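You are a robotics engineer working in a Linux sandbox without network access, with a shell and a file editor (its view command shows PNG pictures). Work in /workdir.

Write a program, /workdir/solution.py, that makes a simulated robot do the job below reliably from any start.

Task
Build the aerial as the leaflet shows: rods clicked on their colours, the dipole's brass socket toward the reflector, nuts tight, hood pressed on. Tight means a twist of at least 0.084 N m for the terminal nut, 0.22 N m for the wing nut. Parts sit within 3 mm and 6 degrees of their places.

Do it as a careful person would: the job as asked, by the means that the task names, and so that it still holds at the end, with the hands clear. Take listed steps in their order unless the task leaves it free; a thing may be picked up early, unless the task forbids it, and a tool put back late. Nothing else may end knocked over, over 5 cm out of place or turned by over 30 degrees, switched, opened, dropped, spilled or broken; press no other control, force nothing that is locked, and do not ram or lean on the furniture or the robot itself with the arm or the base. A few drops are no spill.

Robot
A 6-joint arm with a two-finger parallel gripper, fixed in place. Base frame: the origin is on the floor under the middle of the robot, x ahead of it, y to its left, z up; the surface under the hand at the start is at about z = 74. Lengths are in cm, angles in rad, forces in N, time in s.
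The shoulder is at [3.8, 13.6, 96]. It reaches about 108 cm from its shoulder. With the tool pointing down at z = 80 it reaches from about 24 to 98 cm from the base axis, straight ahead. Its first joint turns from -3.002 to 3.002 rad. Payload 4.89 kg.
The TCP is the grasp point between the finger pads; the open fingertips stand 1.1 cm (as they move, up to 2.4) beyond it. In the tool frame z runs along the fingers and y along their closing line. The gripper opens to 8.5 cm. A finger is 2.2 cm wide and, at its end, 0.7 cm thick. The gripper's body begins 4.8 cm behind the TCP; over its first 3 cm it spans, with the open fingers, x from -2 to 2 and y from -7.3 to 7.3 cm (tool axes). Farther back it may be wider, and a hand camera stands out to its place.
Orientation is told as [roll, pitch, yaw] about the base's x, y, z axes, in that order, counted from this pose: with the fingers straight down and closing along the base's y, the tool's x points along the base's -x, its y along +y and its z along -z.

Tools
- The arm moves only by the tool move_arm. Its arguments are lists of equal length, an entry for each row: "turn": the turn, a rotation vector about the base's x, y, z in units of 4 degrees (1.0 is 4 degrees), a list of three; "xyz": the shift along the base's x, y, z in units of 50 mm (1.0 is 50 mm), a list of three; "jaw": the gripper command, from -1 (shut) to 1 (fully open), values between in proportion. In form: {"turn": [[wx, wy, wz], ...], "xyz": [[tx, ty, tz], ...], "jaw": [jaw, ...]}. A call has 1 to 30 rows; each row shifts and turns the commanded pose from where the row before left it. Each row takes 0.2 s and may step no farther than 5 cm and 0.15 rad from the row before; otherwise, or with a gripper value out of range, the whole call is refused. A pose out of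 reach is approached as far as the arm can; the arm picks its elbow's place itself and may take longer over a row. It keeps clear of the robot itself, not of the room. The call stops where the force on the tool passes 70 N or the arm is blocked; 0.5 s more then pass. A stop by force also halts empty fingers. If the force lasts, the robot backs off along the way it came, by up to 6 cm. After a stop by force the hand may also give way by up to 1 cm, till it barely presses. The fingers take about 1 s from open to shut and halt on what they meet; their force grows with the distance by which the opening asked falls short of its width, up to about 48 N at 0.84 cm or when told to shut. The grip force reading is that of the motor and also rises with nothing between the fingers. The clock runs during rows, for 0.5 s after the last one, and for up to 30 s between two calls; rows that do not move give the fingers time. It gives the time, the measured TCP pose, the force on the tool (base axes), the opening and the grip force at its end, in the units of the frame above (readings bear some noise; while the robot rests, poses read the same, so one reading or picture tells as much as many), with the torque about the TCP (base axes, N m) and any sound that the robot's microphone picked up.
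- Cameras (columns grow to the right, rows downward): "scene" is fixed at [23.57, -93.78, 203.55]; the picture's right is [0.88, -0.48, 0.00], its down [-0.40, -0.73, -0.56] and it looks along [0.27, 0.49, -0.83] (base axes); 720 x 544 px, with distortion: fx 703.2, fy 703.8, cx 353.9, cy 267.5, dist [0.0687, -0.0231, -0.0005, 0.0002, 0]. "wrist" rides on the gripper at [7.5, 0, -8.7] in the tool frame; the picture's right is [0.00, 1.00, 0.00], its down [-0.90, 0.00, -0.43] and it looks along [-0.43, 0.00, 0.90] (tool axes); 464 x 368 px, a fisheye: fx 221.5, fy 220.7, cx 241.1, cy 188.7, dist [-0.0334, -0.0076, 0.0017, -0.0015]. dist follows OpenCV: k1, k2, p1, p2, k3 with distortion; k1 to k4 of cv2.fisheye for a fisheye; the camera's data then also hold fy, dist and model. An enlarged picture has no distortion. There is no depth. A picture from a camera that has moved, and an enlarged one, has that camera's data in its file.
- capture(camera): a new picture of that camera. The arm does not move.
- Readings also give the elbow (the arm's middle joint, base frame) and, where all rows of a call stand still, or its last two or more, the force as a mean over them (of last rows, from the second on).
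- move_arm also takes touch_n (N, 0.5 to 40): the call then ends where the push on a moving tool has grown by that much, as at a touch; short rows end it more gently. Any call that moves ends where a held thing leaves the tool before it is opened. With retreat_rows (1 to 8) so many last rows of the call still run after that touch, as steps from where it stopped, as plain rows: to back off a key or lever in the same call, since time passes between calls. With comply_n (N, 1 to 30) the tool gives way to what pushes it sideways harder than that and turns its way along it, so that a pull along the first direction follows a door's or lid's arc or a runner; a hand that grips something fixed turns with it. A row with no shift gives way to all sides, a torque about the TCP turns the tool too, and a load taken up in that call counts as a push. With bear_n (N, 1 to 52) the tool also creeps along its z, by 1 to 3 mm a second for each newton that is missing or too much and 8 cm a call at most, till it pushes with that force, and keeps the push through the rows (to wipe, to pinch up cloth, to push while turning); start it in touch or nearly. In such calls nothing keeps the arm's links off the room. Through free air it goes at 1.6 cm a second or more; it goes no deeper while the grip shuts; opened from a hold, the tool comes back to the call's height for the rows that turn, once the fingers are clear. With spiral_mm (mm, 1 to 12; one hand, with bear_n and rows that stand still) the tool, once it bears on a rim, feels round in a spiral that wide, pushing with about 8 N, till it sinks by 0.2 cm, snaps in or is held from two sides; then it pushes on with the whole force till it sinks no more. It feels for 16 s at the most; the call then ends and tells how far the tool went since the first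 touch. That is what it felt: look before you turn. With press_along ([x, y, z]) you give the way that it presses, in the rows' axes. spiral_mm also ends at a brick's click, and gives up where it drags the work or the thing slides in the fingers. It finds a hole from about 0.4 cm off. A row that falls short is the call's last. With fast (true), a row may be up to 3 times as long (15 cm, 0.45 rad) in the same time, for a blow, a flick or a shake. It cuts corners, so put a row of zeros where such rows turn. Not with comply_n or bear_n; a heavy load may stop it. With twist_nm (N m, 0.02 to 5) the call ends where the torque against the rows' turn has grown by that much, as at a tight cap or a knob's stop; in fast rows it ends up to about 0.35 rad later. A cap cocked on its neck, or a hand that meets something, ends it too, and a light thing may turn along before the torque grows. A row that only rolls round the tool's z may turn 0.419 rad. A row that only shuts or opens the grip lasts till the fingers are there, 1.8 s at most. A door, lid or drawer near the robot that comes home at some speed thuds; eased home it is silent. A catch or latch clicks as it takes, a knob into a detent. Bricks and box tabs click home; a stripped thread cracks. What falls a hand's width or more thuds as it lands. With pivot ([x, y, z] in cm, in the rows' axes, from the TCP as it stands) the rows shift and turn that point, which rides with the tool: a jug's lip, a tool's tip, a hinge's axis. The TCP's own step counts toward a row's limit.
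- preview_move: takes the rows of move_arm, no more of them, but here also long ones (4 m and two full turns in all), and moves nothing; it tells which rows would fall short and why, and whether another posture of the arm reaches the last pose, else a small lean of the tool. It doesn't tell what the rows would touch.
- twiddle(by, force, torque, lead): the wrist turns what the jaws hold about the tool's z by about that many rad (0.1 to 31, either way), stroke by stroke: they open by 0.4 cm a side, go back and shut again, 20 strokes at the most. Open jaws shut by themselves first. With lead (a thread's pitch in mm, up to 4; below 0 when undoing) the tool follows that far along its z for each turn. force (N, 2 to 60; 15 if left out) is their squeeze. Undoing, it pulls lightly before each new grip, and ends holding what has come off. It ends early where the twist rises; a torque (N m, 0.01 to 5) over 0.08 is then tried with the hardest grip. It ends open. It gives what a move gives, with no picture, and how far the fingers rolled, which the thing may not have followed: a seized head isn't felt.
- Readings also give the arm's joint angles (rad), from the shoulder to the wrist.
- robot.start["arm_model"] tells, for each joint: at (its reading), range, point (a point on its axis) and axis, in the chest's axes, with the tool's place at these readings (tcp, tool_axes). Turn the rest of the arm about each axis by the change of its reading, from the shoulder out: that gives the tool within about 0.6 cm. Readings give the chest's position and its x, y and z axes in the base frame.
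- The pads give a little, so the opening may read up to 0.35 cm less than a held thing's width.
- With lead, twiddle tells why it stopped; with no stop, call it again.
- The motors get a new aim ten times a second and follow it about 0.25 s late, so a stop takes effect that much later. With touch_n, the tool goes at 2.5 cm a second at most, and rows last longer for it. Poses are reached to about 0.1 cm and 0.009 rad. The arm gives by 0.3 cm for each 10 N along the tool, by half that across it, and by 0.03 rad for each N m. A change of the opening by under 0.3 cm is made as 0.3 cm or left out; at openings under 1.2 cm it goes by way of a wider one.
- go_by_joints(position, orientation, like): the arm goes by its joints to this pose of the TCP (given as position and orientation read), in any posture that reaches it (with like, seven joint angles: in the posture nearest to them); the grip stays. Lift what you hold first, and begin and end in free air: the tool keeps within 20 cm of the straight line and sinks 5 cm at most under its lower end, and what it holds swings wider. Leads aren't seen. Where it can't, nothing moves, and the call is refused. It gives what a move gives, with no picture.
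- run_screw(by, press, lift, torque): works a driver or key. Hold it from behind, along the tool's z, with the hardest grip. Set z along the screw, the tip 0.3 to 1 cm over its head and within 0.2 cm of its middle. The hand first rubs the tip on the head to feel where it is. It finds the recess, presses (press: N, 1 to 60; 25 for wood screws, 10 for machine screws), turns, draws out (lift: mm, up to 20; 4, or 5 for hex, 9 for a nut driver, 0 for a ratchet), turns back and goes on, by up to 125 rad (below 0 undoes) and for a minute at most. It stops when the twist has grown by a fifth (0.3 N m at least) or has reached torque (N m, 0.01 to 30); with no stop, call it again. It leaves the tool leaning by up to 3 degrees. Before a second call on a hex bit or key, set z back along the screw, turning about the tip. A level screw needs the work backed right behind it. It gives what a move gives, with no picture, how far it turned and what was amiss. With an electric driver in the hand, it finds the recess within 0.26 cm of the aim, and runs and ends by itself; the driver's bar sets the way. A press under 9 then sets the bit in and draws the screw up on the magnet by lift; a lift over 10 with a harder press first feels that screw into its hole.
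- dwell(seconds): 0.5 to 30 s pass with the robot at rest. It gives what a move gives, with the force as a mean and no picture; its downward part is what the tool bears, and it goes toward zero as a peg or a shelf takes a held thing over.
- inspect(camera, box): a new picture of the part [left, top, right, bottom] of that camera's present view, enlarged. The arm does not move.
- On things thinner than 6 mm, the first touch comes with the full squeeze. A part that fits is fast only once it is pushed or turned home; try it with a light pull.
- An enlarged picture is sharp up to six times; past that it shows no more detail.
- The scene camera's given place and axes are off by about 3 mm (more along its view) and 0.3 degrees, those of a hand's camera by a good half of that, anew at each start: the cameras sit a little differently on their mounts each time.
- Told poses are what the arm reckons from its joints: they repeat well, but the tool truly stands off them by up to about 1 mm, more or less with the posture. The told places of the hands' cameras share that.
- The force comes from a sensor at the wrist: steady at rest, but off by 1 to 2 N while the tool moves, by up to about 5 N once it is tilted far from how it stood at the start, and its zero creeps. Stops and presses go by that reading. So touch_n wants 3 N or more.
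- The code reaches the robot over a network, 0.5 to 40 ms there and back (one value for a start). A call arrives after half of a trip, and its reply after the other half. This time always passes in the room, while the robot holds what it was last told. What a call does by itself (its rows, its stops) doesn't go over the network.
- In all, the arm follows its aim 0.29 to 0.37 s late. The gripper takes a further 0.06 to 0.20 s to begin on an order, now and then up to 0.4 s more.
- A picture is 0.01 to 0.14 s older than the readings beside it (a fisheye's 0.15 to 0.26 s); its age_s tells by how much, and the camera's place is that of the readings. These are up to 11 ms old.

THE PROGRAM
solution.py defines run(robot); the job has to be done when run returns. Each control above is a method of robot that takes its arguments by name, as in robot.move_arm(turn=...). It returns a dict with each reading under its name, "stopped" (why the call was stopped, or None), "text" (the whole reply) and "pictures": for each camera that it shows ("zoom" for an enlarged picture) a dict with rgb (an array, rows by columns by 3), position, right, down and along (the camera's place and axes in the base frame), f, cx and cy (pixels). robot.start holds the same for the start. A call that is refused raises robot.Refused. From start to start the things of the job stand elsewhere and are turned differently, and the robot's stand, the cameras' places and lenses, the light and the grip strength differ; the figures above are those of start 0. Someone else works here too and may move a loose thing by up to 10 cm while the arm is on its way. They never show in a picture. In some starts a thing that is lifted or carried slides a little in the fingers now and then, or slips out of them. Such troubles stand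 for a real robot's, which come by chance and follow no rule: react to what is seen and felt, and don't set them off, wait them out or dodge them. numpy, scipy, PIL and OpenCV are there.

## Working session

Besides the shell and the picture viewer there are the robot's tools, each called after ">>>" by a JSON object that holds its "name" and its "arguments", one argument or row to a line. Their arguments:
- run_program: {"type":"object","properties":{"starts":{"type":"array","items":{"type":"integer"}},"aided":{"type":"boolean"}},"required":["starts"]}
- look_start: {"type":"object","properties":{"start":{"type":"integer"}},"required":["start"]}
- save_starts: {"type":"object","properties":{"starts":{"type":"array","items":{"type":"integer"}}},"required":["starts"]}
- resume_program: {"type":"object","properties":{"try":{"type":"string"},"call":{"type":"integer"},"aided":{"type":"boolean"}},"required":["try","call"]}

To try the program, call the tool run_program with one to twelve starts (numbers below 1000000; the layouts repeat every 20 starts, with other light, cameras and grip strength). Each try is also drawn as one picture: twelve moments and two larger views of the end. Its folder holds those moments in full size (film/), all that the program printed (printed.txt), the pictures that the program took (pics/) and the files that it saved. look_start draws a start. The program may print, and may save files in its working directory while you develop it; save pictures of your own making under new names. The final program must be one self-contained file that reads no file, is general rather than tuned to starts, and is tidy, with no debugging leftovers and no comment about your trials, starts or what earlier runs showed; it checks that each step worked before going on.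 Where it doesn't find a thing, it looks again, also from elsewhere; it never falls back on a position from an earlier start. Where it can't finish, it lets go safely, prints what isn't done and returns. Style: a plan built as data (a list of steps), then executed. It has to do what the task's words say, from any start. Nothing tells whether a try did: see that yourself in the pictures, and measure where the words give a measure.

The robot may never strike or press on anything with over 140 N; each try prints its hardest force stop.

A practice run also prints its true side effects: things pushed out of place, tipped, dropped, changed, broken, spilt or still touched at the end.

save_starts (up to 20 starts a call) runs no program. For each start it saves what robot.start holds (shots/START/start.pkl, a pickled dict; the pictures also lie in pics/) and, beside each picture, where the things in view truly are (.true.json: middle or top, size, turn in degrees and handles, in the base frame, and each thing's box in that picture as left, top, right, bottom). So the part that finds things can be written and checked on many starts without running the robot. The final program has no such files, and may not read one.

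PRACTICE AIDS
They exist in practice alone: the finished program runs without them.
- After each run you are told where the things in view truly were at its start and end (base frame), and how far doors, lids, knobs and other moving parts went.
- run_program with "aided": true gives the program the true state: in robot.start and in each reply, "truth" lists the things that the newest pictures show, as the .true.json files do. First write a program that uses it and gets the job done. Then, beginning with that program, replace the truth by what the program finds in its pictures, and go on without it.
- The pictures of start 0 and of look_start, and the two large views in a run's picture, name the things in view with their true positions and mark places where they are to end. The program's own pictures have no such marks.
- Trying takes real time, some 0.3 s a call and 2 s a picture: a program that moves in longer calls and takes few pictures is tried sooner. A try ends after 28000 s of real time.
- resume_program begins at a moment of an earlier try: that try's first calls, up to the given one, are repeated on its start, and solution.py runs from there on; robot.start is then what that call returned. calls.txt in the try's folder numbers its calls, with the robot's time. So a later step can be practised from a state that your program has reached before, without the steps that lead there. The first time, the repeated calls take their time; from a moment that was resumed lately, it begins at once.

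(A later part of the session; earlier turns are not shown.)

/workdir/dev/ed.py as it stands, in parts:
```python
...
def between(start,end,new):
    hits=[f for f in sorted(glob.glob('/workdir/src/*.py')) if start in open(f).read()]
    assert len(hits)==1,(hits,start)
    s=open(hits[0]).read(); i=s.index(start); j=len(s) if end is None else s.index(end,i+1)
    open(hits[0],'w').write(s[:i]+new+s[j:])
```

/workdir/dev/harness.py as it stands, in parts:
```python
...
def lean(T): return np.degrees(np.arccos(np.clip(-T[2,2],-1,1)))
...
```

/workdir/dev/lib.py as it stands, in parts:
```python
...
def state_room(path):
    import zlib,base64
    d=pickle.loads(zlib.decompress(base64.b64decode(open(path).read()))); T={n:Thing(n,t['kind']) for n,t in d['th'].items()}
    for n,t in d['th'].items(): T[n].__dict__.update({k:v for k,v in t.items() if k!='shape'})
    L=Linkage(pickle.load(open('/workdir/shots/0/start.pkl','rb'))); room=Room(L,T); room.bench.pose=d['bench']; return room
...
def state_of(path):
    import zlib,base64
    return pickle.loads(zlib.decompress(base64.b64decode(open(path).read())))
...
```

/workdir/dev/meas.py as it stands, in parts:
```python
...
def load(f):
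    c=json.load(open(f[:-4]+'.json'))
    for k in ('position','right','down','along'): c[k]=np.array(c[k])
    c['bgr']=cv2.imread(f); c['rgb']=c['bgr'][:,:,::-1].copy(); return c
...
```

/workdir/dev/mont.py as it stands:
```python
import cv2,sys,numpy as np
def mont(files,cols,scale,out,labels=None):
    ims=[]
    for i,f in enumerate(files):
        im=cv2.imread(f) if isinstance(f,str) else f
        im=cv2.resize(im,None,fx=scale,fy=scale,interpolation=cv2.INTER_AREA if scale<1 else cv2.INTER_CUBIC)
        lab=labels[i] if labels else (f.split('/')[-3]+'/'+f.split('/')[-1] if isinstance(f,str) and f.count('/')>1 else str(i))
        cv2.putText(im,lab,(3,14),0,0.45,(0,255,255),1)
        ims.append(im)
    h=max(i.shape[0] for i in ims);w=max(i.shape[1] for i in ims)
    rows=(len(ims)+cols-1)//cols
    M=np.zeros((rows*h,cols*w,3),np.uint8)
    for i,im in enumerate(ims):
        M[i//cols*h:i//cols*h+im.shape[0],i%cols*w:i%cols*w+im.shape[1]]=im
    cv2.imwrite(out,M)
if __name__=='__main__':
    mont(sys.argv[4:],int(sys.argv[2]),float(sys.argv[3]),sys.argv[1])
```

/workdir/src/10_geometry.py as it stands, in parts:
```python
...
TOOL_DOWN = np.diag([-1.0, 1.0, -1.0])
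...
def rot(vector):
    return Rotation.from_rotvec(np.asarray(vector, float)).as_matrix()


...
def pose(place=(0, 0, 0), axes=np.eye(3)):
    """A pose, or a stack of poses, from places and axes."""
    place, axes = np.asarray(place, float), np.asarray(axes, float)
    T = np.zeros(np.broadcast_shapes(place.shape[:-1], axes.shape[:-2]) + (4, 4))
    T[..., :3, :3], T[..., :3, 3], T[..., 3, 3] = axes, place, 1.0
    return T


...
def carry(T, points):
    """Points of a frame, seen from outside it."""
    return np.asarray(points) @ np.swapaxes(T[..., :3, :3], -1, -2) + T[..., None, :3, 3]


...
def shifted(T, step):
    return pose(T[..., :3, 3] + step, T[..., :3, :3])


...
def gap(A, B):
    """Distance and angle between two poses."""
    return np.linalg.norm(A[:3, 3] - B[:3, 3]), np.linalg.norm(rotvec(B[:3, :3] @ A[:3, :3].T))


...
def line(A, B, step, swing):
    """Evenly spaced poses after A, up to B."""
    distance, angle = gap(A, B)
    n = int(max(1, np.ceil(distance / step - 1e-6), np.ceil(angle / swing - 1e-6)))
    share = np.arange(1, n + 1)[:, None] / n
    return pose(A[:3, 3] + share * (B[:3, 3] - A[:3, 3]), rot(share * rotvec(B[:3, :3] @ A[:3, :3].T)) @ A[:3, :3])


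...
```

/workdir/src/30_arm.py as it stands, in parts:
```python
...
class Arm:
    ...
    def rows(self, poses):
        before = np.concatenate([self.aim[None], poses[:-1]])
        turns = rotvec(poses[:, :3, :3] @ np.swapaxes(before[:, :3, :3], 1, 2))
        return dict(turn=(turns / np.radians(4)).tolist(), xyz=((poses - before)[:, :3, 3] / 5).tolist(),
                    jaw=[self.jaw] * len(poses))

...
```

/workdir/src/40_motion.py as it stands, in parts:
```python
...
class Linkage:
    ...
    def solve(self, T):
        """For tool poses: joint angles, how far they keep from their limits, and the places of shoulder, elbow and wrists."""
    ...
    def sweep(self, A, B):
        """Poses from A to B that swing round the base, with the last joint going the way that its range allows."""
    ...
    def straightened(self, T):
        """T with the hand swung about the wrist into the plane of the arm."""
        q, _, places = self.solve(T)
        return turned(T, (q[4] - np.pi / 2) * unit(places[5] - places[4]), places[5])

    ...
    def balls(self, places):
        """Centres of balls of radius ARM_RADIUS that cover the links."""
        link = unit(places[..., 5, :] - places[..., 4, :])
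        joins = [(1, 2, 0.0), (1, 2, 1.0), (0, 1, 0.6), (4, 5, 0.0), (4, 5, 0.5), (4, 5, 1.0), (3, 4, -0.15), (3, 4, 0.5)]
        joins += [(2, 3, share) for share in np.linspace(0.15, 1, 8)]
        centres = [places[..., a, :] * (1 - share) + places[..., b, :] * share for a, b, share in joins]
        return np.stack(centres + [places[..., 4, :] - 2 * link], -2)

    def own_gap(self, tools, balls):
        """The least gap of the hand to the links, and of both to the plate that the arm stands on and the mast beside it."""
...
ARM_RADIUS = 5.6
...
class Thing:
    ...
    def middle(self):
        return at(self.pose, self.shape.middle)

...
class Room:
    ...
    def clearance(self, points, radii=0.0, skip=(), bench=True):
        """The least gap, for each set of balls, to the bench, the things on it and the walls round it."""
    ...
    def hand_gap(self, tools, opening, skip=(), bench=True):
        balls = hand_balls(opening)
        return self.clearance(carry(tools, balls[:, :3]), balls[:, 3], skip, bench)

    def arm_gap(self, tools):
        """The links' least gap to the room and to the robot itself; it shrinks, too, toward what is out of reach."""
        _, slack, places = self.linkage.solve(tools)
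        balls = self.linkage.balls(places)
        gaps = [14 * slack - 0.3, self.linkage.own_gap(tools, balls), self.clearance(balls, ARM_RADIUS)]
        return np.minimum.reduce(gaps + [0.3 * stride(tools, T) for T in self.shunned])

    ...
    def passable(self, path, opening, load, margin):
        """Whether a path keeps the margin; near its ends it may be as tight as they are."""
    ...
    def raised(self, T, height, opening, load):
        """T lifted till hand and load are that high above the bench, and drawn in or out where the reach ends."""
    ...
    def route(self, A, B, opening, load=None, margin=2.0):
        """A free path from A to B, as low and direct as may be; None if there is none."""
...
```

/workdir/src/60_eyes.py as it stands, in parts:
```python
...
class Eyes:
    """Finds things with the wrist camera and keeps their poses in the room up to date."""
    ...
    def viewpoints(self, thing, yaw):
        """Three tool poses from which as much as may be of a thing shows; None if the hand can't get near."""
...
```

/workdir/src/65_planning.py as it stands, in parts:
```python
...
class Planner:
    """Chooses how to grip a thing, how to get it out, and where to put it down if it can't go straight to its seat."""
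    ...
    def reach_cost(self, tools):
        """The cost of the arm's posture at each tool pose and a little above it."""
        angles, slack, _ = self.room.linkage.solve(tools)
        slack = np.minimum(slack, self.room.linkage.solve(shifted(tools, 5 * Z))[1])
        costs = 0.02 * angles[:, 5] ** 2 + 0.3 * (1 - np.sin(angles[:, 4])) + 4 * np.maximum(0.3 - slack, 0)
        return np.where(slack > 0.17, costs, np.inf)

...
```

```bash
cd /workdir && sed -n 140,306p src/60_eyes.py; sed -n 60,110p dev/lib.py; ls runs/082_start1036
```

```text
    def begin(self):
        """Finds the bench, the light and the things; returns the views that show them."""
        pictures = self.find_bench()
        views = self.overview(0.0)
        refined = bench_in(pictures + [view.picture for view in views])
        self.room.bench.pose = self.room.bench.pose if refined is None else refined
        pixels = np.concatenate([view.small[self.room.inland(view.floor()) > 2] for view in views])
        self.gains = BENCH_GREEN / np.median(pixels[greenish(pixels)], 0)
        self.correct(self.correction, views)
        self.identify(views)
        return views

    def survey(self, of_site):
        """Looks over the aerial's site, or over the whole bench with the camera turned another way."""
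        self.identify(self.site_views() if of_site else self.overview(self.dice.uniform(-1.2, 1.2)))

    def search(self, thing, views):
        return Search(thing, views, self.known(thing), self.dice)

    def gone(self, thing, views):
        quality, seen = self.search(thing, views).quality(thing.pose)
        return seen > 0.6 and quality < (0.45 if thing.kind in WOODEN else 0)

    def identify(self, views):
        """Seeks each thing that has no pose yet or is no longer where it was; doubtful finds get a second search."""
        loose = [t for t in self.room.things.values() if not t.built]
        for thing in [t for t in loose if t.pose is not None and self.gone(t, views)]:
            thing.pose = None
        sought = [t for t in loose if t.pose is None]
        for _ in range(2):
            doubtful = []
            for thing in sought:
                search = self.search(thing, views)
                guesses, thing.pose = thing.guesses(), None
                T = search.run(lambda places: self.room.may_hold(thing, places) & thing.possible(places), guesses)
                quality, seen = (0, 0) if T is None else search.quality(T)
                if quality > FOUND and seen > 0.4:
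                    thing.pose = self.aligned(thing, T, views)
                doubtful += [thing] * int(quality < 0.5)
            sought = doubtful
        for thing in [t for t in sought if t.pose is None]:
            thing.missed.clear()

    def aligned(self, thing, T, views):
        """Draws the pose of a flat thing onto its edges. The leaflet's print misleads, so it is tried from several places."""
        if thing.kind == "leaflet":
            fits = [fit_edges(thing.shape, T @ pose(step * Y), views, self.known(thing), LEVEL, 1.5) for step in np.arange(-4.5, 2, 1.5)]
            T = max(fits, key=lambda fit: fit[1])[0]
        return fit_edges(thing.shape, T, views, self.known(thing), LEVEL, 0.8)[0] if thing.kind in FLAT else T

    @staticmethod
    def off_centre(view):
        """How far to the side of the tool's axis a view shows the middle between the fingers."""
        pads = view.tool @ pose([(0, y, fingertip(view.opening)) for y in both(view.opening / 2 + 0.36)])
        fits = [fit_edges(SHAPES["pad"], T, [view], [], SIDEWAYS, 0.25, view.tool[:3, :3])[0] for T in pads]
        return np.mean((inv(view.tool) @ fits)[:, 1, 3])

    def correct(self, correction, views):
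        self.correction = correction
        for view in views:
            view.adjust(correction, self.gains)

    def calibrate(self, earlier):
        """Sees the jig and the fingers from several sides, which tells how the camera sits; then corrects the poses."""
        jig, views, fingers = self.room.things["jig"], [], []
        for yaw, x in ((-1.6, 14.0), (0.0, 2.0), (1.6, 8.0)):
            target = at(jig.pose, (x, 0, BOOM_TOP))
            tools, costs = self.stances(target, SIGHTS, [yaw, 0.7 * yaw, 0.4 * yaw], (0, 15, 30), (19, 24))
            costs[self.room.gap(tools, FULL_OPENING).min(-1) < 2.5] = np.inf
            for tool in tools[costs.argmin()] if np.isfinite(costs.min()) else []:
                self.arm.travel(tool)
                views += [self.view(target, 10), self.view(target, 5)]
            fingers.append(self.view(at(self.arm.tool, fingertip(FULL_OPENING) * Z), FULL_OPENING / 2 + 1.5))
        self.correct(fit_mount(jig, views, self.known(jig), self.gains), fingers)
        aside = np.clip(np.median([self.off_centre(view) for view in fingers]), -0.15, 0.15)
        self.correct(shifted(self.correction, -aside * Y), earlier + views)
        jig.pose = fit_edges(jig.shape, jig.pose, views, self.known(jig), LEVEL, 0.2)[0]
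        for thing in self.room.others(jig):
            freedom = LEVEL if thing.kind in FLAT else LOOSE
            thing.pose = fit_edges(thing.shape, thing.pose, earlier, self.known(thing), freedom, 0.6)[0]

    def viewpoints(self, thing, yaw):
        """Three tool poses from which as much as may be of a thing shows; None if the hand can't get near."""
        target, shape = thing.middle(), thing.shape
        yaws = wrap(yaw + np.radians([0, 45, -45, 90, -90, 135, -135]))
        tools, costs = self.stances(target, SIGHTS, yaws, (0, 15, 30, 45, -25), (21, 26, 33), (0, 25, -25))
        marks = carry(thing.pose, shape.skin[self.dice.permutation(len(shape.skin))[:50], :3]) + 0.2 * Z
        near = [t for t in self.room.others(thing) if t.distance(target[None], 20)[0] < 20]
        best, chosen = np.inf, None
        for i in np.argsort(costs):
            if costs[i] < best and self.room.gap(tools[i], FULL_OPENING).min() > 2.2:
                hidden = np.mean([np.any([t.shape.hides(carry(inv(t.pose), marks), at(inv(t.pose), eye)) for t in near], 0)
                                  for eye in at(tools[i], self.mount[:3, 3])])
                best, chosen = min((best, chosen), (costs[i] + 1.5 * hidden + 3 * hidden ** 2, i), key=lambda pair: pair[0])
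        return None if chosen is None else tools[chosen]

    def follow(self, things, views):
        """Seeks near by those of the things that the views show to have moved."""
        for thing in [t for t in things if not t.built and t.pose is not None and self.gone(t, views)]:
            search, before = self.search(thing, views), thing.middle()
            T = search.run(lambda places: np.linalg.norm(places - before, axis=-1) < 14 + thing.shape.radius)
            thing.pose = self.aligned(thing, T, views) if T is not None and search.quality(T)[0] > FOUND + 0.1 else None

    def study(self, thing, yaw=0.0):
        """Measures a thing's pose from close by; tells whether it was there to be measured."""
        before, wide, close = thing.middle(), [], []
        self.arm.spread()
        tools = self.viewpoints(thing, yaw)
        if tools is None:
            return thing.lose()
        for tool in tools if gap(self.arm.aim, tools[0])[0] < gap(self.arm.aim, tools[-1])[0] else tools[::-1]:
            self.arm.travel(tool)
            wide.append(self.view(before, max(11, thing.shape.radius + 2)))
            close.append(self.view(before, min(thing.shape.radius + 1.6, 4.8)))
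        self.follow([thing] + self.room.others(thing), wide)
        if thing.pose is None or np.linalg.norm(thing.middle() - before) > 1.5:
            return False
        views = close + wide if thing.shape.radius > 4 else close
        search = self.search(thing, views)
        T = search.run(lambda places: np.linalg.norm(places - before, axis=-1) < 3 + 0.3 * thing.shape.radius, [thing.pose], 4000)
        fits = [self.settled(thing, *fit_edges(thing.shape, T, views, self.known(thing), LOOSE), views)]
        fits += self.rivals(thing, T, search, views) if thing.kind in ("reflector", "dipole") else []
        T, edges = max(fits, key=lambda fit: search.quality(fit[0])[0] + fit[1])
        thing.pose = self.right_way_round(thing, T, search, close)
        if search.quality(thing.pose)[0] + edges < 0.55 or edges < 0.25:
            return thing.lose()
        return np.linalg.norm(thing.middle() - before) < 1.5

    def settled(self, thing, T, edges, views):
        """The pose laid flat on the bench, where that fits the edges about as well and clashes with nothing."""
        upward = T[:3, :3] @ max(rests_of(thing.kind)[:, 2], key=lambda up: up @ T[2, :3])
        swing = swing_onto(upward, Z)
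        flat = laid(thing.shape, at(T, thing.shape.middle), rot(swing) @ T[:3, :3])
        flat, share = fit_edges(thing.shape, flat, views, self.known(thing), FLUSH, 0.2 + 1.5 * np.linalg.norm(swing))
        free = self.room.clearance(carry(flat, thing.shape.outline), 0.0, (thing,), bench=False) > -0.1
        return (flat, share) if free and share > 0.85 * edges else (shifted(T, max(-lowest(thing.shape, T), 0) * Z), edges)

    def rivals(self, thing, T, search, views):
        """More fits of a long thing of one colour, which looks much the same turned over or shifted along its length."""
        shape, known, across = thing.shape, self.known(thing), unit(np.cross(T[:3, 1], Z))
        level = np.c_[across, np.cross(Z, across), Z]
        middles = carry(pose(at(T, shape.middle), level), [(x, y, 0) for x in spread(1.6, 0.1) for y in spread(1.6, 0.15)])
        tipped = [rot(yaw * Z) @ level @ rest for rest in rests_of(thing.kind)[1:-1] for yaw in (0, np.pi)]
        grids = [laid(shape, middles, np.tile(axes, (len(middles), 1, 1))) for axes in tipped]
        loose = [T @ pose(y * Y) for y in both(0.45)] + [overturned(thing, T)] * (thing.kind == "reflector")
        return ([fit_edges(shape, grid[search.score(grid).argmax()], views, known, FLUSH) for grid in grids]
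                + [self.settled(thing, *fit_edges(shape, near, views, known, LOOSE), views) for near in loose])

    def locate(self, thing):
        """Measures a thing's pose, seeking it by turns over the whole bench and round the jig if need be."""
        turns = itertools.cycle((False, True))
        for attempt in range(6):
            if thing.pose is None:
                self.survey(next(turns))
            if thing.pose is not None and self.study(thing, self.dice.uniform(-1.5, 1.5) * (attempt > 1)):
                return
        raise Setback("the %s is not to be found" % thing.name)

    def still_there(self, thing):
        """Whether a picture of what lies before the fingers agrees with a thing's pose."""
        views = [self.view(self.focus(thing, thing.pose), min(thing.shape.radius + 1.5, 5))]
        T, edges = fit_edges(thing.shape, thing.pose, views, self.known(thing), NUDGED, 0.4, views[0].camera[:3, :3])
        quality, seen = self.search(thing, views).quality(T)
        moved = np.linalg.norm(at(T, thing.shape.middle) - thing.middle())
        return seen < 0.15 or (quality + edges > 0.2 and edges > 0.2 and moved < 0.35)

        th=Thing(n,'nut' if n.startswith('nut') else n); th.pose=T; d['things'][n]=th
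    return d
def truth_of(d,th,T=None):
    T=th.pose if T is None else T
    tr=[t for t in d['truth'] if kind_of(t)==th.kind]
    if not tr or T is None: return None
    return min(tr,key=lambda t:np.linalg.norm(t['centre']-at(T,th.shape.middle)))
def offline_eyes(d):
    room=Room(None,{n:Thing(n,'nut' if n.startswith('nut') else n) for n in d['poses']}); room.bench.pose=d['bench']
    E=Eyes.__new__(Eyes); E.room=room; E.dice=np.random.default_rng(1); E.gains=d['gains']; E.correction=d['C']; return E
def offline_room(run):
    d=pickle.load(open(run+'/meta2.pkl','rb')); G=pickle.load(open(run+'/gt.pkl','rb'))
    st=pickle.load(open('/workdir/shots/%d/start.pkl'%(int(run.split('start')[1])%20),'rb'))
    N={'nut 1':'first nut','nut 2':'second nut'}
    room=Room(Linkage(st),{N.get(n,n):Thing(N.get(n,n),'nut' if n in N else n) for n in G}); room.bench.pose=d['bench']
    for n,T in G.items(): room.things[N.get(n,n)].pose=T
    return room
def lean(T): return np.degrees(np.arccos(-T[2,2].clip(-1,1)))
def state_room(path):
    import zlib,base64
    d=pickle.loads(zlib.decompress(base64.b64decode(open(path).read()))); T={n:Thing(n,t['kind']) for n,t in d['th'].items()}
    for n,t in d['th'].items(): T[n].__dict__.update({k:v for k,v in t.items() if k!='shape'})
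    L=Linkage(pickle.load(open('/workdir/shots/0/start.pkl','rb'))); room=Room(L,T); room.bench.pose=d['bench']; return room
def zooms(run):
    F=sorted(glob.glob(run+'/pics/*zoom.png'),key=lambda f:int(f.split('/')[-1].split('_')[0]))
    return dict(zip([int(l.split()[0]) for l in open(run+'/calls.txt') if l.split()[-1]=='inspect'][-len(F):],F))
def state_of(path):
    import zlib,base64
    return pickle.loads(zlib.decompress(base64.b64decode(open(path).read())))
def replay(run,state):
    """offline Eyes of a saved state, and a function that gives the views of a range of calls"""
    d=state_of(run+'/state_%s.txt'%state if '/' not in state else state); room=state_room(run+'/state_%s.txt'%state if '/' not in state else state)
    E=Eyes.__new__(Eyes); E.__dict__.update(d['e'],room=room); D=zooms(run)
    def views(a,b=None,opening=8.53):
        out=[]
        for n in D:
            if a<=n<=(b or a):
                p=meas.load(D[n]); v=View(p,camera_of(p)@inv(E.mount),opening); v.adjust(E.correction,E.gains); v.n=n; out.append(v)
        return out
    return E,room.things,views
def show(ims,cols=3,out='/workdir/tmp/m1.png'):
    while len(ims)%cols: ims=ims+[0*ims[0]]
    cv2.imwrite(out,np.vstack([np.hstack(ims[i:i+cols]) for i in range(0,len(ims),cols)]))
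def events(run):
    out=[]
    with open(run+'/events.pkl','rb') as f:
        while True:
            try: out.append(pickle.load(f))
            except EOFError: break
    D=zooms(run)
    for e in out: e['files']=[D.get(n) for n,_,_ in e['shots']]; e['n']=e['shots'][0][0] if e['shots'] else -1; e['run']=run
calls.txt
events.pkl
film
film.png
log.txt
pics
printed.txt
solution.py
state_00.txt
state_01.txt
state_02.txt
```

```bash
cd /workdir && cat dev/harness.py | head -120; python3 - <<'E'
exec(open('/workdir/dev/lib.py').read())
np.set_printoptions(precision=2,suppress=True,linewidth=200)
f='runs/082_start1036/state_02.txt'; d=state_of(f); room=state_room(f); room.linkage.__dict__.update(d['link']); A=d['a']['aim']
print(A, lean(A), room.shunned, d.get('shunned'))
q,s,pl=room.linkage.solve(A); print('q',q,'slack',s); print(room.linkage.limits.T)
print('gaps hand',room.hand_gap(A[None],8.53),'arm',room.arm_gap(A[None]))
for h in (0,5,11,16,22,30):
    R=room.raised(A,h,8.53,None); print(h,R[:3,3],room.linkage.solve(R)[0],room.linkage.solve(R)[1],room.gap(R[None],8.53))
for n,t in room.things.items(): print(n,None if t.pose is None else t.middle())
E
```

```text
# ======================= development harness (not part of the solution)
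import pickle,base64,zlib,time,traceback
def f2(x,n=2): return '['+' '.join('%.*f'%(n,v) for v in np.ravel(x))+']'
def lean(T): return np.degrees(np.arccos(np.clip(-T[2,2],-1,1)))
def tilt_of(T): return np.degrees(np.arccos(np.clip(T[2,2],-1,1)))
LOG=open('log.txt','w')
def log(*a): print('%4d'%ROBOT.n,*a,file=LOG,flush=True)
def say(*a): log(*a); print('%4d'%ROBOT.n,*a)
class Spy:
    def __init__(s,robot,n=0): s.r=robot; s.n=n; s.start=robot.start; s.Refused=robot.Refused; s.truth=[]; s.ops=s.op=[]
    def __getattr__(s,name):
        f=getattr(s.r,name)
        def call(**k):
            r=f(**k); s.n+=1; s.ops=(s.ops+[r.get('opening')])[-4:]; s.op=s.ops; s.truth=r.get('truth') or s.truth
            o={a:b for a,b in k.items() if a not in('turn','xyz','jaw','camera','box')}
            t=r.get('text',''); extra=[l for l in t.split('\n') if any(w in l.lower() for w in('heard','sound','click','thud','crack','stopp','rolled','sank','sink','spiral','first touch','reach'))]
            if name!='inspect' and (o and o!={'touch_n':5} and 'twist_nm' not in o and name!='dwell' or r.get('stopped') or extra) and 'position' in r:
                log('   ',name,o,len(k.get('jaw',[])),'p',f2(r['position']),'F',f2(r['wrist_force'],1),'M',f2(r['moment']),'op',r['opening'],(r.get('stopped') or '').split(';')[0].replace('the force on the tool changed by as much as was asked','touch'),' | '.join(e for e in extra if not e.startswith('stopped'))[:400])
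            return r
        return call
def trace(cls,name,show):
    f=getattr(cls,name)
    def g(s,*a,**k):
        pre=show(s,*a) if show else None
        r=f(s,*a,**k)
        if pre: pre(r)
        return r
    setattr(cls,name,g)
def rel(A,B,axes=np.eye(3),c=(0,0,0)): return f2((at(A,c)-at(B,c))@axes)+f2(np.degrees(rotvec(A[:3,:3]@B[:3,:3].T))@axes,1)
NAMES={'reflector bar':'reflector','balun board':'balun','wing nut':'wing nut','folded dipole':'dipole','terminal nut':'nut','weather hood':'hood'}
def vs(t,T):
    c=[x for x in ROBOT.truth if 'size' in x and (NAMES.get(x['name'])==t.kind or x['name']=='director rod' and t.kind.endswith('rod') and abs(x['size'][1]-ROD_LENGTHS[t.kind[:-4]])<.1)]
    if not c or T is None: return ''
    m=at(T,t.shape.middle); x=min(c,key=lambda x:np.linalg.norm(m-x['centre'])); return 'ERR %s tilt %d/%d'%(f2(m-x['centre']),round(tilt_of(T)),x['tilt'])
trace(Eyes,'study',lambda s,t,*a:lambda r:log('study',t.name,r,*(() if t.pose is None else (f2(t.middle(),1),'tilt %d lift %.2f'%(tilt_of(t.pose),lowest(t.shape,t.pose)),vs(t,t.pose)))))
trace(Eyes,'identify',lambda s,*a:lambda r:log('identify missing',[n for n,t in s.room.things.items() if t.pose is None]))
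FITS=[]
_fit=fit_edges
def fit_edges(*a):
    r=_fit(*a); FITS[:]=FITS[-2:]+[r]; Eyes.last=(*FITS[0],*max(FITS[-2:],key=lambda f:f[1])); return r
trace(Eyes,'in_hand',lambda s,t,H:lambda r:log('  in_hand',t.name,'near',rel(s.last[0],s.arm.tool@H,s.arm.tool[:3,:3],t.shape.middle),'%.2f'%s.last[1],'far',rel(s.last[2],s.arm.tool@H,s.arm.tool[:3,:3],t.shape.middle),'%.2f'%s.last[3],vs(t,s.arm.tool@r)))
trace(Hands,'pick',lambda s,t,m:(log('pick',t.name,'w%.2f lean %d/%d'%(m.width,lean(m.way_in[1]),lean(m.target@inv(m.hold))),'hold',f2(at(m.hold,t.shape.middle)),'out',f2((m.way_out[-1]-m.way_in[1])[:3,3],1),'to',f2(m.target[:3,3],1),'tilt %d'%tilt_of(m.target)),lambda r:log('  gripped',s.arm.gripped))[1])
SIDE=[]
trace(Arm,'note',lambda s,r:lambda _:SIDE.append(np.hypot(*s.force[:2])))
trace(Builder,'stroke',lambda s,n,c,b:(SIDE.clear(),lambda r:log('  stroke',n.name,f2(s.arm.tool[:3,3]-c),f2(s.arm.force,1),len(r)-3,f2(r[-6:]),'side',f2(SIDE[-9:],0)))[1])
trace(Builder,'bring',lambda s,p:lambda r:log('  brought',p.name,f2(s.offset(r))))
trace(Eyes,'still_there',lambda s,p:lambda r:r or log('  still_there',p.name,r))
EVENTS,SHOTS=[],[]
trace(Eyes,'view',lambda s,*a:lambda r:SHOTS.append((ROBOT.n,r.tool,r.opening)))
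def record(name):
    def show(s,*a):
        e=dict(what=name,name=a[0].name if a and isinstance(a[0],Thing) else None,arg=a[1:],poses={n:t.pose for n,t in s.room.things.items()},built=[n for n,t in s.room.things.items() if t.built]); k=len(SHOTS)
        def post(r):
            e.update(shots=SHOTS[k:],result=r,after={n:t.pose for n,t in s.room.things.items()},truth=ROBOT.truth,C=s.correction,gains=s.gains,bench=s.room.bench.pose,tool=s.arm.tool); EVENTS.append(e)
            with open('events.pkl','ab') as f: pickle.dump(e,f)
        return post
    trace(Eyes,name,show)
for _n in ('study','in_hand','still_there','survey'): record(_n)
_init=Setback.__init__
Setback.__init__=lambda s,*a:(say('SETBACK',*a,'op',ROBOT.op),_init(s,*a))[1]
def save(B,name):
    keep=B.arm.robot; B.arm.robot=B.eyes.robot=None
    th={n:dict(t.__dict__,shape=None) for n,t in B.things.items()}; a=dict(B.arm.__dict__,room=None,load=B.arm.load and (B.arm.load.thing.name,B.arm.load.hold),reply={k:v for k,v in B.arm.reply.items() if k!='pictures'})
    e=dict(B.eyes.__dict__,arm=None,room=None); e['lens']=dict(e['lens'],rgb=np.zeros(e['lens']['rgb'].shape,np.uint8))
    open('state_%s.txt'%name.replace(' ','_'),'wb').write(base64.b64encode(zlib.compress(pickle.dumps(dict(th=th,a=a,e=e,link=B.room.linkage.__dict__,bench=B.room.bench.pose,n=ROBOT.n,own={k:v for k,v in B.__dict__.items() if k not in('things','room','arm','eyes','planner','hands')})))))
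    B.arm.robot=B.eyes.robot=keep
def restore(robot,blob):
    d=pickle.loads(zlib.decompress(base64.b64decode(blob))); B=Builder.__new__(Builder); robot.n=d['n']; B.__dict__.update(d['own'])
    B.things={n:Thing(n,t['kind']) for n,t in d['th'].items()}
    for n,t in d['th'].items(): B.things[n].__dict__.update({k:v for k,v in t.items() if k!='shape'})
    L=Linkage.__new__(Linkage); L.__dict__.update(d['link']); B.room=Room(L,B.things); B.room.bench.pose=d['bench']
    B.arm=Arm.__new__(Arm); B.arm.heard=''; B.arm.__dict__.update(d['a'],robot=robot,room=B.room); l=B.arm.load; B.arm.load=l and Load(B.things[l[0]],l[1])
    B.eyes=Eyes.__new__(Eyes); B.eyes.__dict__.update(d['e'],robot=robot,arm=B.arm,room=B.room)
    B.planner=Planner(B.room); B.hands=Hands(B.arm,B.eyes,B.planner); return B
def run(robot):
    global ROBOT
    ROBOT=Spy(robot); B=restore(ROBOT,STATE) if STATE else Builder(ROBOT)
    script(B)
def retry(B,f,*a):
    for k in range(4):
        try: B.hands.free(); return f(*a)
        except Setback: pass
    raise RuntimeError('gave up')
def height(B,seat): return (B.arm.tool@B.arm.load.hold-seat)[:3,3]
def snap(B,p,r=3): B.eyes.view(p,r)
[[ -0.26   0.45   0.86  32.22]
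 [  0.97   0.12   0.23 -82.55]
 [  0.     0.89  -0.46  87.3 ]
 [  0.     0.     0.     1.  ]] 62.51585708822161 [] None
q [-1.66  1.24  0.48  1.13  0.59 -0.67] slack 0.374410691932257
[[-2.97 -1.66  0.03 -1.15 -2.97 -3.05]
 [ 2.97  1.95  2.86  4.76  2.97  3.05]]
gaps hand [3.] arm [3.]
0 [ 32.22 -82.55  87.3 ] [-1.66  1.24  0.48  1.13  0.59 -0.67] 0.374410691932257 [3.]
5 [ 32.22 -82.55  87.3 ] [-1.66  1.24  0.48  1.13  0.59 -0.67] 0.374410691932257 [3.]
11 [ 32.22 -82.55  89.98] [-1.66  1.22  0.45  1.08  0.59 -0.67] 0.374410691932257 [3.]
16 [ 32.22 -82.55  94.98] [-1.66  1.21  0.34  0.97  0.59 -0.67] 0.30818664997060363 [3.]
22 [ 31.61 -80.65 100.98] [-1.67  1.1   0.4   0.9   0.59 -0.69] 0.3644348577236332 [3.]
30 [ 31.01 -78.74 108.98] [-1.68  1.06  0.28  0.73  0.6  -0.7 ] 0.24793031578552294 [3.]
jig [ 50.49 -50.22  77.9 ]
leaflet [ 72.84 -69.05  87.32]
board [ 16.85 -82.76  74.4 ]
long batten [ 76.09 -19.72  75.21]
short batten [ 23.81 -67.65  75.2 ]
dipole [ 17.16 -60.19  76.27]
red rod [ 83.31 -21.68  75.65]
orange rod [ 93.72 -13.41  75.28]
yellow rod [ 63.57 -12.65  75.  ]
green rod [ 59.7  -52.96  75.05]
blue rod [ 38.11 -38.11  75.5 ]
reflector [ 35.72 -78.15  75.3 ]
hood [ 17.9  -87.44  76.22]
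balun [ 27.53 -78.13  74.61]
first nut [ 32.46 -56.42  74.63]
second nut [  3.48 -68.62  74.63]
wing nut [  6.6  -64.36  74.67]
```

```bash
cd /workdir && cat > dev/t81.py <<'E'
exec(open('/workdir/dev/lib.py').read())
np.set_printoptions(precision=2,suppress=True,linewidth=200)
f='runs/082_start1036/state_02.txt'; d=state_of(f); room=state_room(f); room.linkage.__dict__.update(d['link']); A=d['a']['aim']
E=Eyes.__new__(Eyes); E.__dict__.update(d['e'],room=room); tools=E.viewpoints(room.things['reflector'],0.0)
L=room.linkage
for B in tools[[0,-1]]:
    print('goal',B[:3,3],L.solve(B)[:2],room.gap(B[None],8.53))
    straight,inner=L.straightened,L.drawn_in
    for height,*detours in ((0,),(11,),(16,),(16,straight),(16,inner),(22,straight,inner),(30,),(30,inner)):
        stops=[room.raised(T,height,8.53,None) for T in (A,B)]
        for i,detour in enumerate(detours): stops[i+1:i+1]=[room.raised(detour(T),height,8.53,None) for T in stops[i:i+2]]
        s=''
        for a,b in zip(stops,stops[1:]):
            p=L.sweep(a,b); s+=' | sl %.2f hand %.1f arm %.1f'%(L.solve(p)[1].min(),room.hand_gap(p,8.53).min(),room.arm_gap(p).min())
        print(height,[x.__name__ for x in detours],s)
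E
timeout 200 python3 dev/t81.py
```

```text
goal [ 29.79 -86.7   85.74] (array([-1.45,  1.21,  0.39,  1.6 ,  1.57, -0.25]), np.float64(0.3600082832643264)) [3.]
0 []  | sl -0.03 hand 3.0 arm -0.8
11 []  | sl -0.03 hand 3.0 arm -0.8
16 []  | sl -0.03 hand 3.0 arm -0.8
16 ['straightened']  | sl -0.03 hand 3.0 arm -0.8 | sl 0.19 hand 3.0 arm 2.3 | sl 0.19 hand 3.0 arm 2.3
16 ['drawn_in']  | sl 0.38 hand 3.0 arm -1.4 | sl 0.56 hand 3.0 arm -0.2 | sl 0.19 hand 3.0 arm 2.3
22 ['straightened', 'drawn_in']  | sl -0.03 hand 3.0 arm -0.8 | sl 0.66 hand 3.0 arm 3.0 | sl 0.78 hand 3.0 arm 3.0 | sl 0.24 hand 3.0 arm 3.0 | sl 0.24 hand 3.0 arm 3.0
30 []  | sl -0.03 hand 3.0 arm -0.8
30 ['drawn_in']  | sl 0.39 hand 3.0 arm -3.0 | sl 0.56 hand 3.0 arm -2.2 | sl 0.47 hand 3.0 arm 3.0
goal [ 45.84 -80.59  85.74] (array([-1.26,  1.21,  0.39,  1.6 ,  1.57, -0.05]), np.float64(0.3600082832643278)) [3.]
0 []  | sl -0.03 hand 3.0 arm -0.8
11 []  | sl -0.03 hand 3.0 arm -0.8
16 []  | sl -0.03 hand 3.0 arm -0.8
16 ['straightened']  | sl -0.03 hand 3.0 arm -0.8 | sl 0.19 hand 3.0 arm 2.3 | sl 0.19 hand 3.0 arm 2.3
16 ['drawn_in']  | sl 0.38 hand 3.0 arm -1.4 | sl 0.56 hand 3.0 arm 0.9 | sl 0.19 hand 3.0 arm 2.3
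22 ['straightened', 'drawn_in']  | sl -0.03 hand 3.0 arm -0.8 | sl 0.66 hand 3.0 arm 3.0 | sl 0.78 hand 3.0 arm 3.0 | sl 0.24 hand 3.0 arm 3.0 | sl 0.24 hand 3.0 arm 3.0
30 []  | sl -0.03 hand 3.0 arm -0.8
30 ['drawn_in']  | sl 0.39 hand 3.0 arm -3.0 | sl 0.56 hand 3.0 arm -1.3 | sl 0.47 hand 3.0 arm 3.0
```

```bash
cd /workdir && cat > dev/t82.py <<'E'
# share of random pairs of working poses without a route; t82.py count
exec(open('/workdir/dev/lib.py').read())
np.set_printoptions(precision=2,suppress=True,linewidth=200)
dice=np.random.default_rng(int(os.environ.get('S',0))); F=sorted(glob.glob('runs/0[678]*_start10*/state_0[08].txt')); F=[F[i] for i in dice.permutation(len(F))[:20]]
def sample(room,P):
    while True:
        n=200; p=carry(room.bench.pose,np.c_[dice.uniform(-62,62,n),dice.uniform(-33,25,n),dice.uniform(4,8,n)])
        az=dice.uniform(-np.pi,np.pi,(n,1)); ln=dice.choice([0,1,1,1],(n,1))*dice.uniform(.5,1.15,(n,1))
        T=pose(p,rot(az*Z)@TOOL_DOWN@rot(ln*dice.choice([-1,1],(n,1))*Y)@rot(dice.choice([0,0,0,1],(n,1))*dice.uniform(-.5,.5,(n,1))*X))
        ok=np.isfinite(P.reach_cost(T))&(room.arm_gap(T)>1.2)&(room.hand_gap(T,4.)>.5)&(room.arm_gap(shifted(T,4*Z))>1.0)
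        if ok.any(): return T[ok][0]
bad=[];t=0;tb=0;N=int(sys.argv[1]);rows=[]
for k in range(N):
    f=F[k%len(F)]; room=state_room(f); room.linkage.__dict__.update(state_of(f)['link']); P=Planner(room); A,B=sample(room,P),sample(room,P)
    t0=time.time(); r=room.route(A,B,4.,None,2.0); r2=r if r is not None else room.route(A,B,4.,None,.9); t+=time.time()-t0
    if r2 is None: bad.append((f,A,B)); tb+=time.time()-t0
    else: rows.append(len(r2))
    if r is None and r2 is not None: bad.append(None)
print('no route',sum(b is not None for b in bad),'tight',sum(b is None for b in bad),'of',N,'time %.2f'%(t/N),'per failure %.2f'%(tb/max(1,sum(b is not None for b in bad))),'rows',np.percentile(rows,[50,90,100]))
pickle.dump([b for b in bad if b],open('tmp/bad_routes.pkl','wb'))
E
timeout 550 python3 dev/t82.py 600
```

```text
no route 7 tight 7 of 600 time 0.06 per failure 0.40 rows [26. 43. 74.]
```

```bash
cd /workdir && cat > tmp/e1.py <<'E'
import sys; sys.path.insert(0,'/workdir/dev'); from ed import *
between("    def straightened(self, T):","    def balls(self, places):",'''    def posed(self, q):
        """The tool poses at these rows of joint angles."""
        q1, q2, bend, q4, q5, q6 = q.T[..., None]
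        link = rot(q1 * Z) @ rot((q2 + bend - q4) * Y)
        limbs = (self.upper * rot(q2 * Y) + self.fore * rot((q2 + bend) * Y)) @ Z + self.offsets[2] * Y
        centres = self.base + (rot(q1 * Z) @ limbs[..., None])[..., 0] + self.wrist * link[..., 0]
        return pose(centres, link @ rot((np.pi / 2 - q5) * X) @ TOOL_DOWN @ rot(q6 * Z)) @ pose(self.hand * Z)

    def detour(self, A, B, arm_share, hand_share):
        """Poses from A to B by the joints, with the arm drawn in and the hand let down on the way by these shares."""
        ends = self.solve(np.array([A, B]))[0]
        q1, q2, bend, q4, q5, q6 = ends.T
        dip = (1 - hand_share) * (q2 + bend - q4)
        q2, bend, q5 = q2 + arm_share * (0.1 - q2), bend + arm_share * (1.4 - bend), q5 + hand_share * (np.pi / 2 - q5)
        stops = [ends[0], *np.c_[q1, q2, bend, q2 + bend - dip, q5, q6], ends[1]]
        counts = np.linalg.norm(np.diff(stops, axis=0) * [25, 25, 18, 9, 9, 9], axis=1).astype(int) + 2
        return self.posed(np.concatenate([np.linspace(a, b, n)[1:] for a, b, n in zip(stops, stops[1:], counts)]))

''')
between("    def route(self, A, B, opening",None,'''    def route(self, A, B, opening, load=None, margin=2.0):
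        """A free path from A to B, as low and direct as may be; None if there is none."""
        for height, *shares in [(0,), (5,), (11,), (16,), *itertools.product((16, 5, 26), (0, 0.5, 1), (1, 0))]:
            a, b = (self.raised(T, height, opening, load) for T in (A, B))
            legs = [line(A, a, 4.2, 1)] if gap(A, a)[0] > 0.01 else []
            legs += [self.linkage.detour(a, b, *shares) if shares else self.linkage.sweep(a, b)]
            legs += [line(b, B, 4.2, 1)] if gap(b, B)[0] > 0.01 else []
            path = np.concatenate([A[None]] + legs)
            if self.passable(path, opening, load, margin):
                return path[1:]
        return None
''')
E
python3 tmp/e1.py; python3 - <<'E'
exec(open('/workdir/dev/lib.py').read())
np.set_printoptions(precision=3,suppress=True,linewidth=200)
f='runs/082_start1036/state_02.txt'; d=state_of(f); room=state_room(f); room.linkage.__dict__.update(d['link']); A=d['a']['aim']; L=room.linkage
print(np.abs(L.posed(L.solve(A[None])[0])[0]-A).max(), L.offsets, L.base)
E=Eyes.__new__(Eyes); E.__dict__.update(d['e'],room=room); tools=E.viewpoints(room.things['reflector'],0.0)
for B in tools: r=room.route(A,B,8.53); print(None if r is None else (len(r),gap(r[-1],B)))
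E
timeout 500 python3 dev/t82.py 600
```

```text
2.842170943040401e-14 [13.802  0.702 13.403] [ 6.01 -0.01 96.  ]
(23, (np.float64(0.0), np.float64(0.0)))
(10, (np.float64(0.0), np.float64(0.0)))
(28, (np.float64(0.0), np.float64(0.0)))
no route 4 tight 7 of 600 time 0.06 per failure 1.17 rows [26.  56.5 89. ]
```

```bash
cd /workdir && cat > dev/t83.py <<'E'
exec(open('/workdir/dev/lib.py').read())
np.set_printoptions(precision=2,suppress=True,linewidth=200)
for f,A,B in pickle.load(open('tmp/bad_routes.pkl','rb')):
    room=state_room(f); room.linkage.__dict__.update(state_of(f)['link']); L=room.linkage
    H=L.posed(np.array([[L.solve(A)[0][0],.1,1.4,1.5,1.57,0]]))[0]
    for T in (A,B):
        ok=room.route(T,H,4.,None,.9) is not None; up=shifted(T,np.arange(0,16,2)[:,None]*Z); q,s,pl=L.solve(up); b=L.balls(pl)
        print('ok ' if ok else 'BAD',T[:3,3],'lean %d'%lean(T),q[0],'sl %.2f'%s[0],*(() if ok else ('\n   hand',room.hand_gap(up,4.),'own',L.own_gap(up,b),'links',room.clearance(b,ARM_RADIUS),'slack',s)))
    print()
E
timeout 200 python3 dev/t83.py
```

```text
BAD [57.64 71.68 79.16] lean 46 [ 0.7   1.03  1.37  3.15  1.24 -0.48] sl 0.76 
   hand [ 1.16  0.26 -0.6  -0.4   0.01  0.56  1.05  1.51] own [15.55 15.55 15.55 15.55 15.55 15.55 15.55 15.55] links [3. 3. 3. 3. 3. 3. 3. 3.] slack [0.76 0.76 0.76 0.76 0.76 0.76 0.76 0.76]
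ok  [48.45 44.9  81.5 ] lean 48 [0.29 0.59 1.91 2.29 0.75 1.28] sl 0.50

BAD [87.37 27.52 79.67] lean 37 [0.31 1.03 1.18 2.65 2.07 0.8 ] sl 0.70 
   hand [ 0.94  0.1  -0.42 -0.62 -0.62 -0.47 -0.62 -0.69] own [13.38 13.38 13.38 13.38 13.38 13.38 13.38 13.38] links [3. 3. 3. 3. 3. 3. 3. 3.] slack [0.7 0.7 0.7 0.7 0.7 0.7 0.7 0.7]
ok  [ 72.15 -63.39  81.99] lean 64 [-1.08  1.16  1.23  3.38  0.9   2.72] sl 0.34

BAD [52.28 17.18 79.72] lean 46 [0.23 0.7  1.56 1.5  1.87 2.84] sl 0.22 
   hand [0.58 0.06 1.02 2.64 3.   3.   3.   3.  ] own [17.66 17.66 17.66 17.66 17.66 17.66 17.66 17.66] links [3. 3. 3. 3. 3. 3. 3. 3.] slack [0.22 0.22 0.22 0.22 0.22 0.22 0.22 0.22]
ok  [ 40.62 -40.62  79.12] lean 0 [-1.12  0.44  2.06  2.49  1.57 -2.3 ] sl 0.75

BAD [79.53 12.95 81.48] lean 0 [-0.01  0.78  1.34  2.12  1.57 -0.26] sl 0.82 
   hand [ 1.44  1.47  0.92  0.01 -0.9  -0.73 -0.67 -0.24] own [14.64 14.64 14.64 14.64 14.64 14.64 14.64 14.64] links [2.07 3.   3.   3.   3.   3.   3.   3.  ] slack [0.82 0.82 0.82 0.82 0.82 0.82 0.82 0.82]
ok  [ 45.76 -71.4   79.89] lean 50 [-1.45  0.94  1.47  2.76  0.75 -1.11] sl 0.50
```

```bash
cd /workdir && sed -i 's/        if ok.any(): return T\[ok\]\[0\]/        for X_ in T[ok]:\n            if room.hand_gap(shifted(X_,np.arange(0,11)[:,None]*Z),4.).min()>.3: return X_/' dev/t82.py && (S=1 timeout 560 python3 dev/t82.py 2500 > tmp/o1.txt 2>&1 &) ; sed -n 1,400p runs/082_start1039/log.txt | grep -n -B14 -A12 "passed its limit" | cut -c1-260; sleep 330; cat tmp/o1.txt
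```

```text
157- 678 pick orange rod w2.00 lean 0/0 hold [-0.00 -0.00 2.52] out [0.0 0.0 3.0] to [56.4 -17.0 80.0] tilt 0
158- 684   gripped 2.0
159- 686   in_hand orange rod near [0.04 -0.05 0.00][0.0 0.0 0.0] 0.39 far [-0.01 -0.05 0.11][0.0 1.0 0.0] 0.43 
160- 688     move_arm {'touch_n': 5} 9 p [56.49 -16.98 82.99] F [-0.2 0.1 2.2] M [-0.05 -0.03 0.00] op 2.0 stopped in row 9: touch 
161- 689   brought orange rod [0.03 0.03 0.14]
162- 695     move_arm {'touch_n': 3} 12 p [56.41 -16.97 84.32] F [0.4 0.0 1.1] M [0.02 0.06 0.01] op 0.0 stopped in row 7: touch 
163- 698     move_arm {} 2 p [56.42 -16.99 84.18] F [-3.2 1.5 13.7] M [0.11 0.00 0.02] op 0.0  heard: snap
164- 699 === done True click_on orange rod t 1037.8 cpu 88
165- 699 === done True make_room yellow rod t 1037.8 cpu 88
166- 708 study yellow rod True [59.1 11.4 75.0] tilt 89 lift 0.00 
167- 708 pick yellow rod w3.00 lean 4/4 hold [0.67 0.00 2.40] out [1.5 0.4 2.6] to [75.0 20.5 75.0] tilt 89
168- 714   gripped 3.01
169- 716   in_hand yellow rod near [0.00 0.04 -0.00][-0.0 0.0 -0.0] 0.30 far [0.20 0.03 0.01][-0.0 2.2 -0.0] 0.45 
170- 718     move_arm {'touch_n': 3} 8 p [74.43 20.39 77.44] F [-0.1 -0.2 0.9] M [0.06 -0.02 0.02] op 3.01 stopped in row 8: touch 
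171: 723     move_arm {} 5 p [83.20 13.73 96.26] F [0.4 -1.3 3.4] M [-0.03 -0.04 0.06] op 8.51 stopped in row 3: the force on the tool passed its limit at 84 N (the readings are from after the stop) 
172- 723 SETBACK the arm was stopped on its way op [4.09, 4.09, 8.51, 8.51]
173- 732 study yellow rod True [75.0 20.8 75.0] tilt 89 lift 0.00 
174- 732 pick yellow rod w2.52 lean 49/40 hold [1.08 0.00 2.17] out [-0.0 -0.0 3.0] to [74.8 20.7 75.2] tilt 0
175- 738   gripped 2.56
176- 740   in_hand yellow rod near [-0.20 -0.07 -0.00][0.0 0.1 -0.0] 0.50 far [-0.01 -0.13 -0.32][0.0 1.2 -0.0] 0.62 
177- 742     move_arm {'touch_n': 3} 8 p [76.17 22.27 76.52] F [2.1 2.4 2.6] M [-0.06 0.12 0.03] op 2.56  
178- 753 study yellow rod True [74.8 20.7 75.5] tilt 0 lift 0.00 
179- 753 pick yellow rod w2.00 lean 0/0 hold [0.00 0.00 2.52] out [0.0 0.0 3.0] to [56.4 -22.5 80.0] tilt 0
180- 759   gripped 2.0
181- 761   in_hand yellow rod near [0.01 -0.02 0.00][-0.0 0.0 -0.0] 0.39 far [-0.04 -0.07 0.12][-0.0 0.6 -0.0] 0.46 
182- 763     move_arm {'touch_n': 5} 9 p [56.39 -22.47 83.07] F [0.0 -0.3 0.7] M [-0.02 -0.06 0.01] op 2.0 stopped in row 9: touch 
183- 764   brought yellow rod [-0.01 -0.02 0.33]
```

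```bash
cd /workdir; cat tmp/o1.txt; sed -n 716,726p runs/082_start1039/calls.txt; grep -n "leaflet" runs/082_start1039/log.txt | head; cat dev/top.py | head -40; cat dev/peek.py
```

```text
no route 0 tight 27 of 2500 time 0.06 per failure 0.00 rows [ 25.5  59.1 101. ]
716 1060.5 s inspect
717 1061.4 s move_arm
718 1063.7 s move_arm
719 1064.7 s dwell
720 1066.1 s move_arm
721 1067.3 s move_arm
722 1074.0 s move_arm
723 1075.1 s move_arm
724 1076.7 s move_arm
725 1076.7 s inspect
726 1076.7 s inspect
# top.py run name [half]: plan view of the room round a thing
exec(open('/workdir/dev/lib.py').read())
def topview(room,c,half=20,px=560,extra=()):
    im=np.full((px,px,3),(70,90,60),np.uint8); s=px/2/half
    P=lambda p:np.c_[px/2-(p[:,1]-c[1])*s,px/2-(p[:,0]-c[0])*s].astype(np.int32)
    S=[(carry(t.pose,k),so.colour) for t in room.others() for k,so in zip(t.shape.corners,t.shape.solids)]
    for k,col in sorted(S,key=lambda a:a[0][:,2].mean()):
        h=cv2.convexHull(P(k)); cv2.fillConvexPoly(im,h,PALETTE[col][4][::-1]); cv2.polylines(im,[h],True,(0,0,0))
    for pts in extra:
        for p in P(pts): cv2.circle(im,tuple(int(v) for v in p),1,(255,0,255),-1)
    return im
if __name__=='__main__':
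    ims=[]
    for a in sys.argv[1:]:
        run,name=a.split(':'); room=state_room(run) if run.endswith('.txt') else offline_room(run); t=room.things[name]
        print(a,t.middle().round(1),tilt_of(t.pose),lowest(t.shape,t.pose),'r',np.linalg.norm((t.middle()-room.linkage.base)[:2])); ims.append(topview(room,t.middle(),18,480))
    show(ims,min(3,len(ims)))
def run(robot):
    s=robot.start
    print({k:s[k] for k in ('t','position','orientation','wrist_force','moment','opening','grasp_force','stopped') if k in s}, s.get('heard'))
    print(s['text'][:700])
    robot.inspect(camera='wrist',box=[161,110,321,270])
    robot.capture(camera='scene')
```

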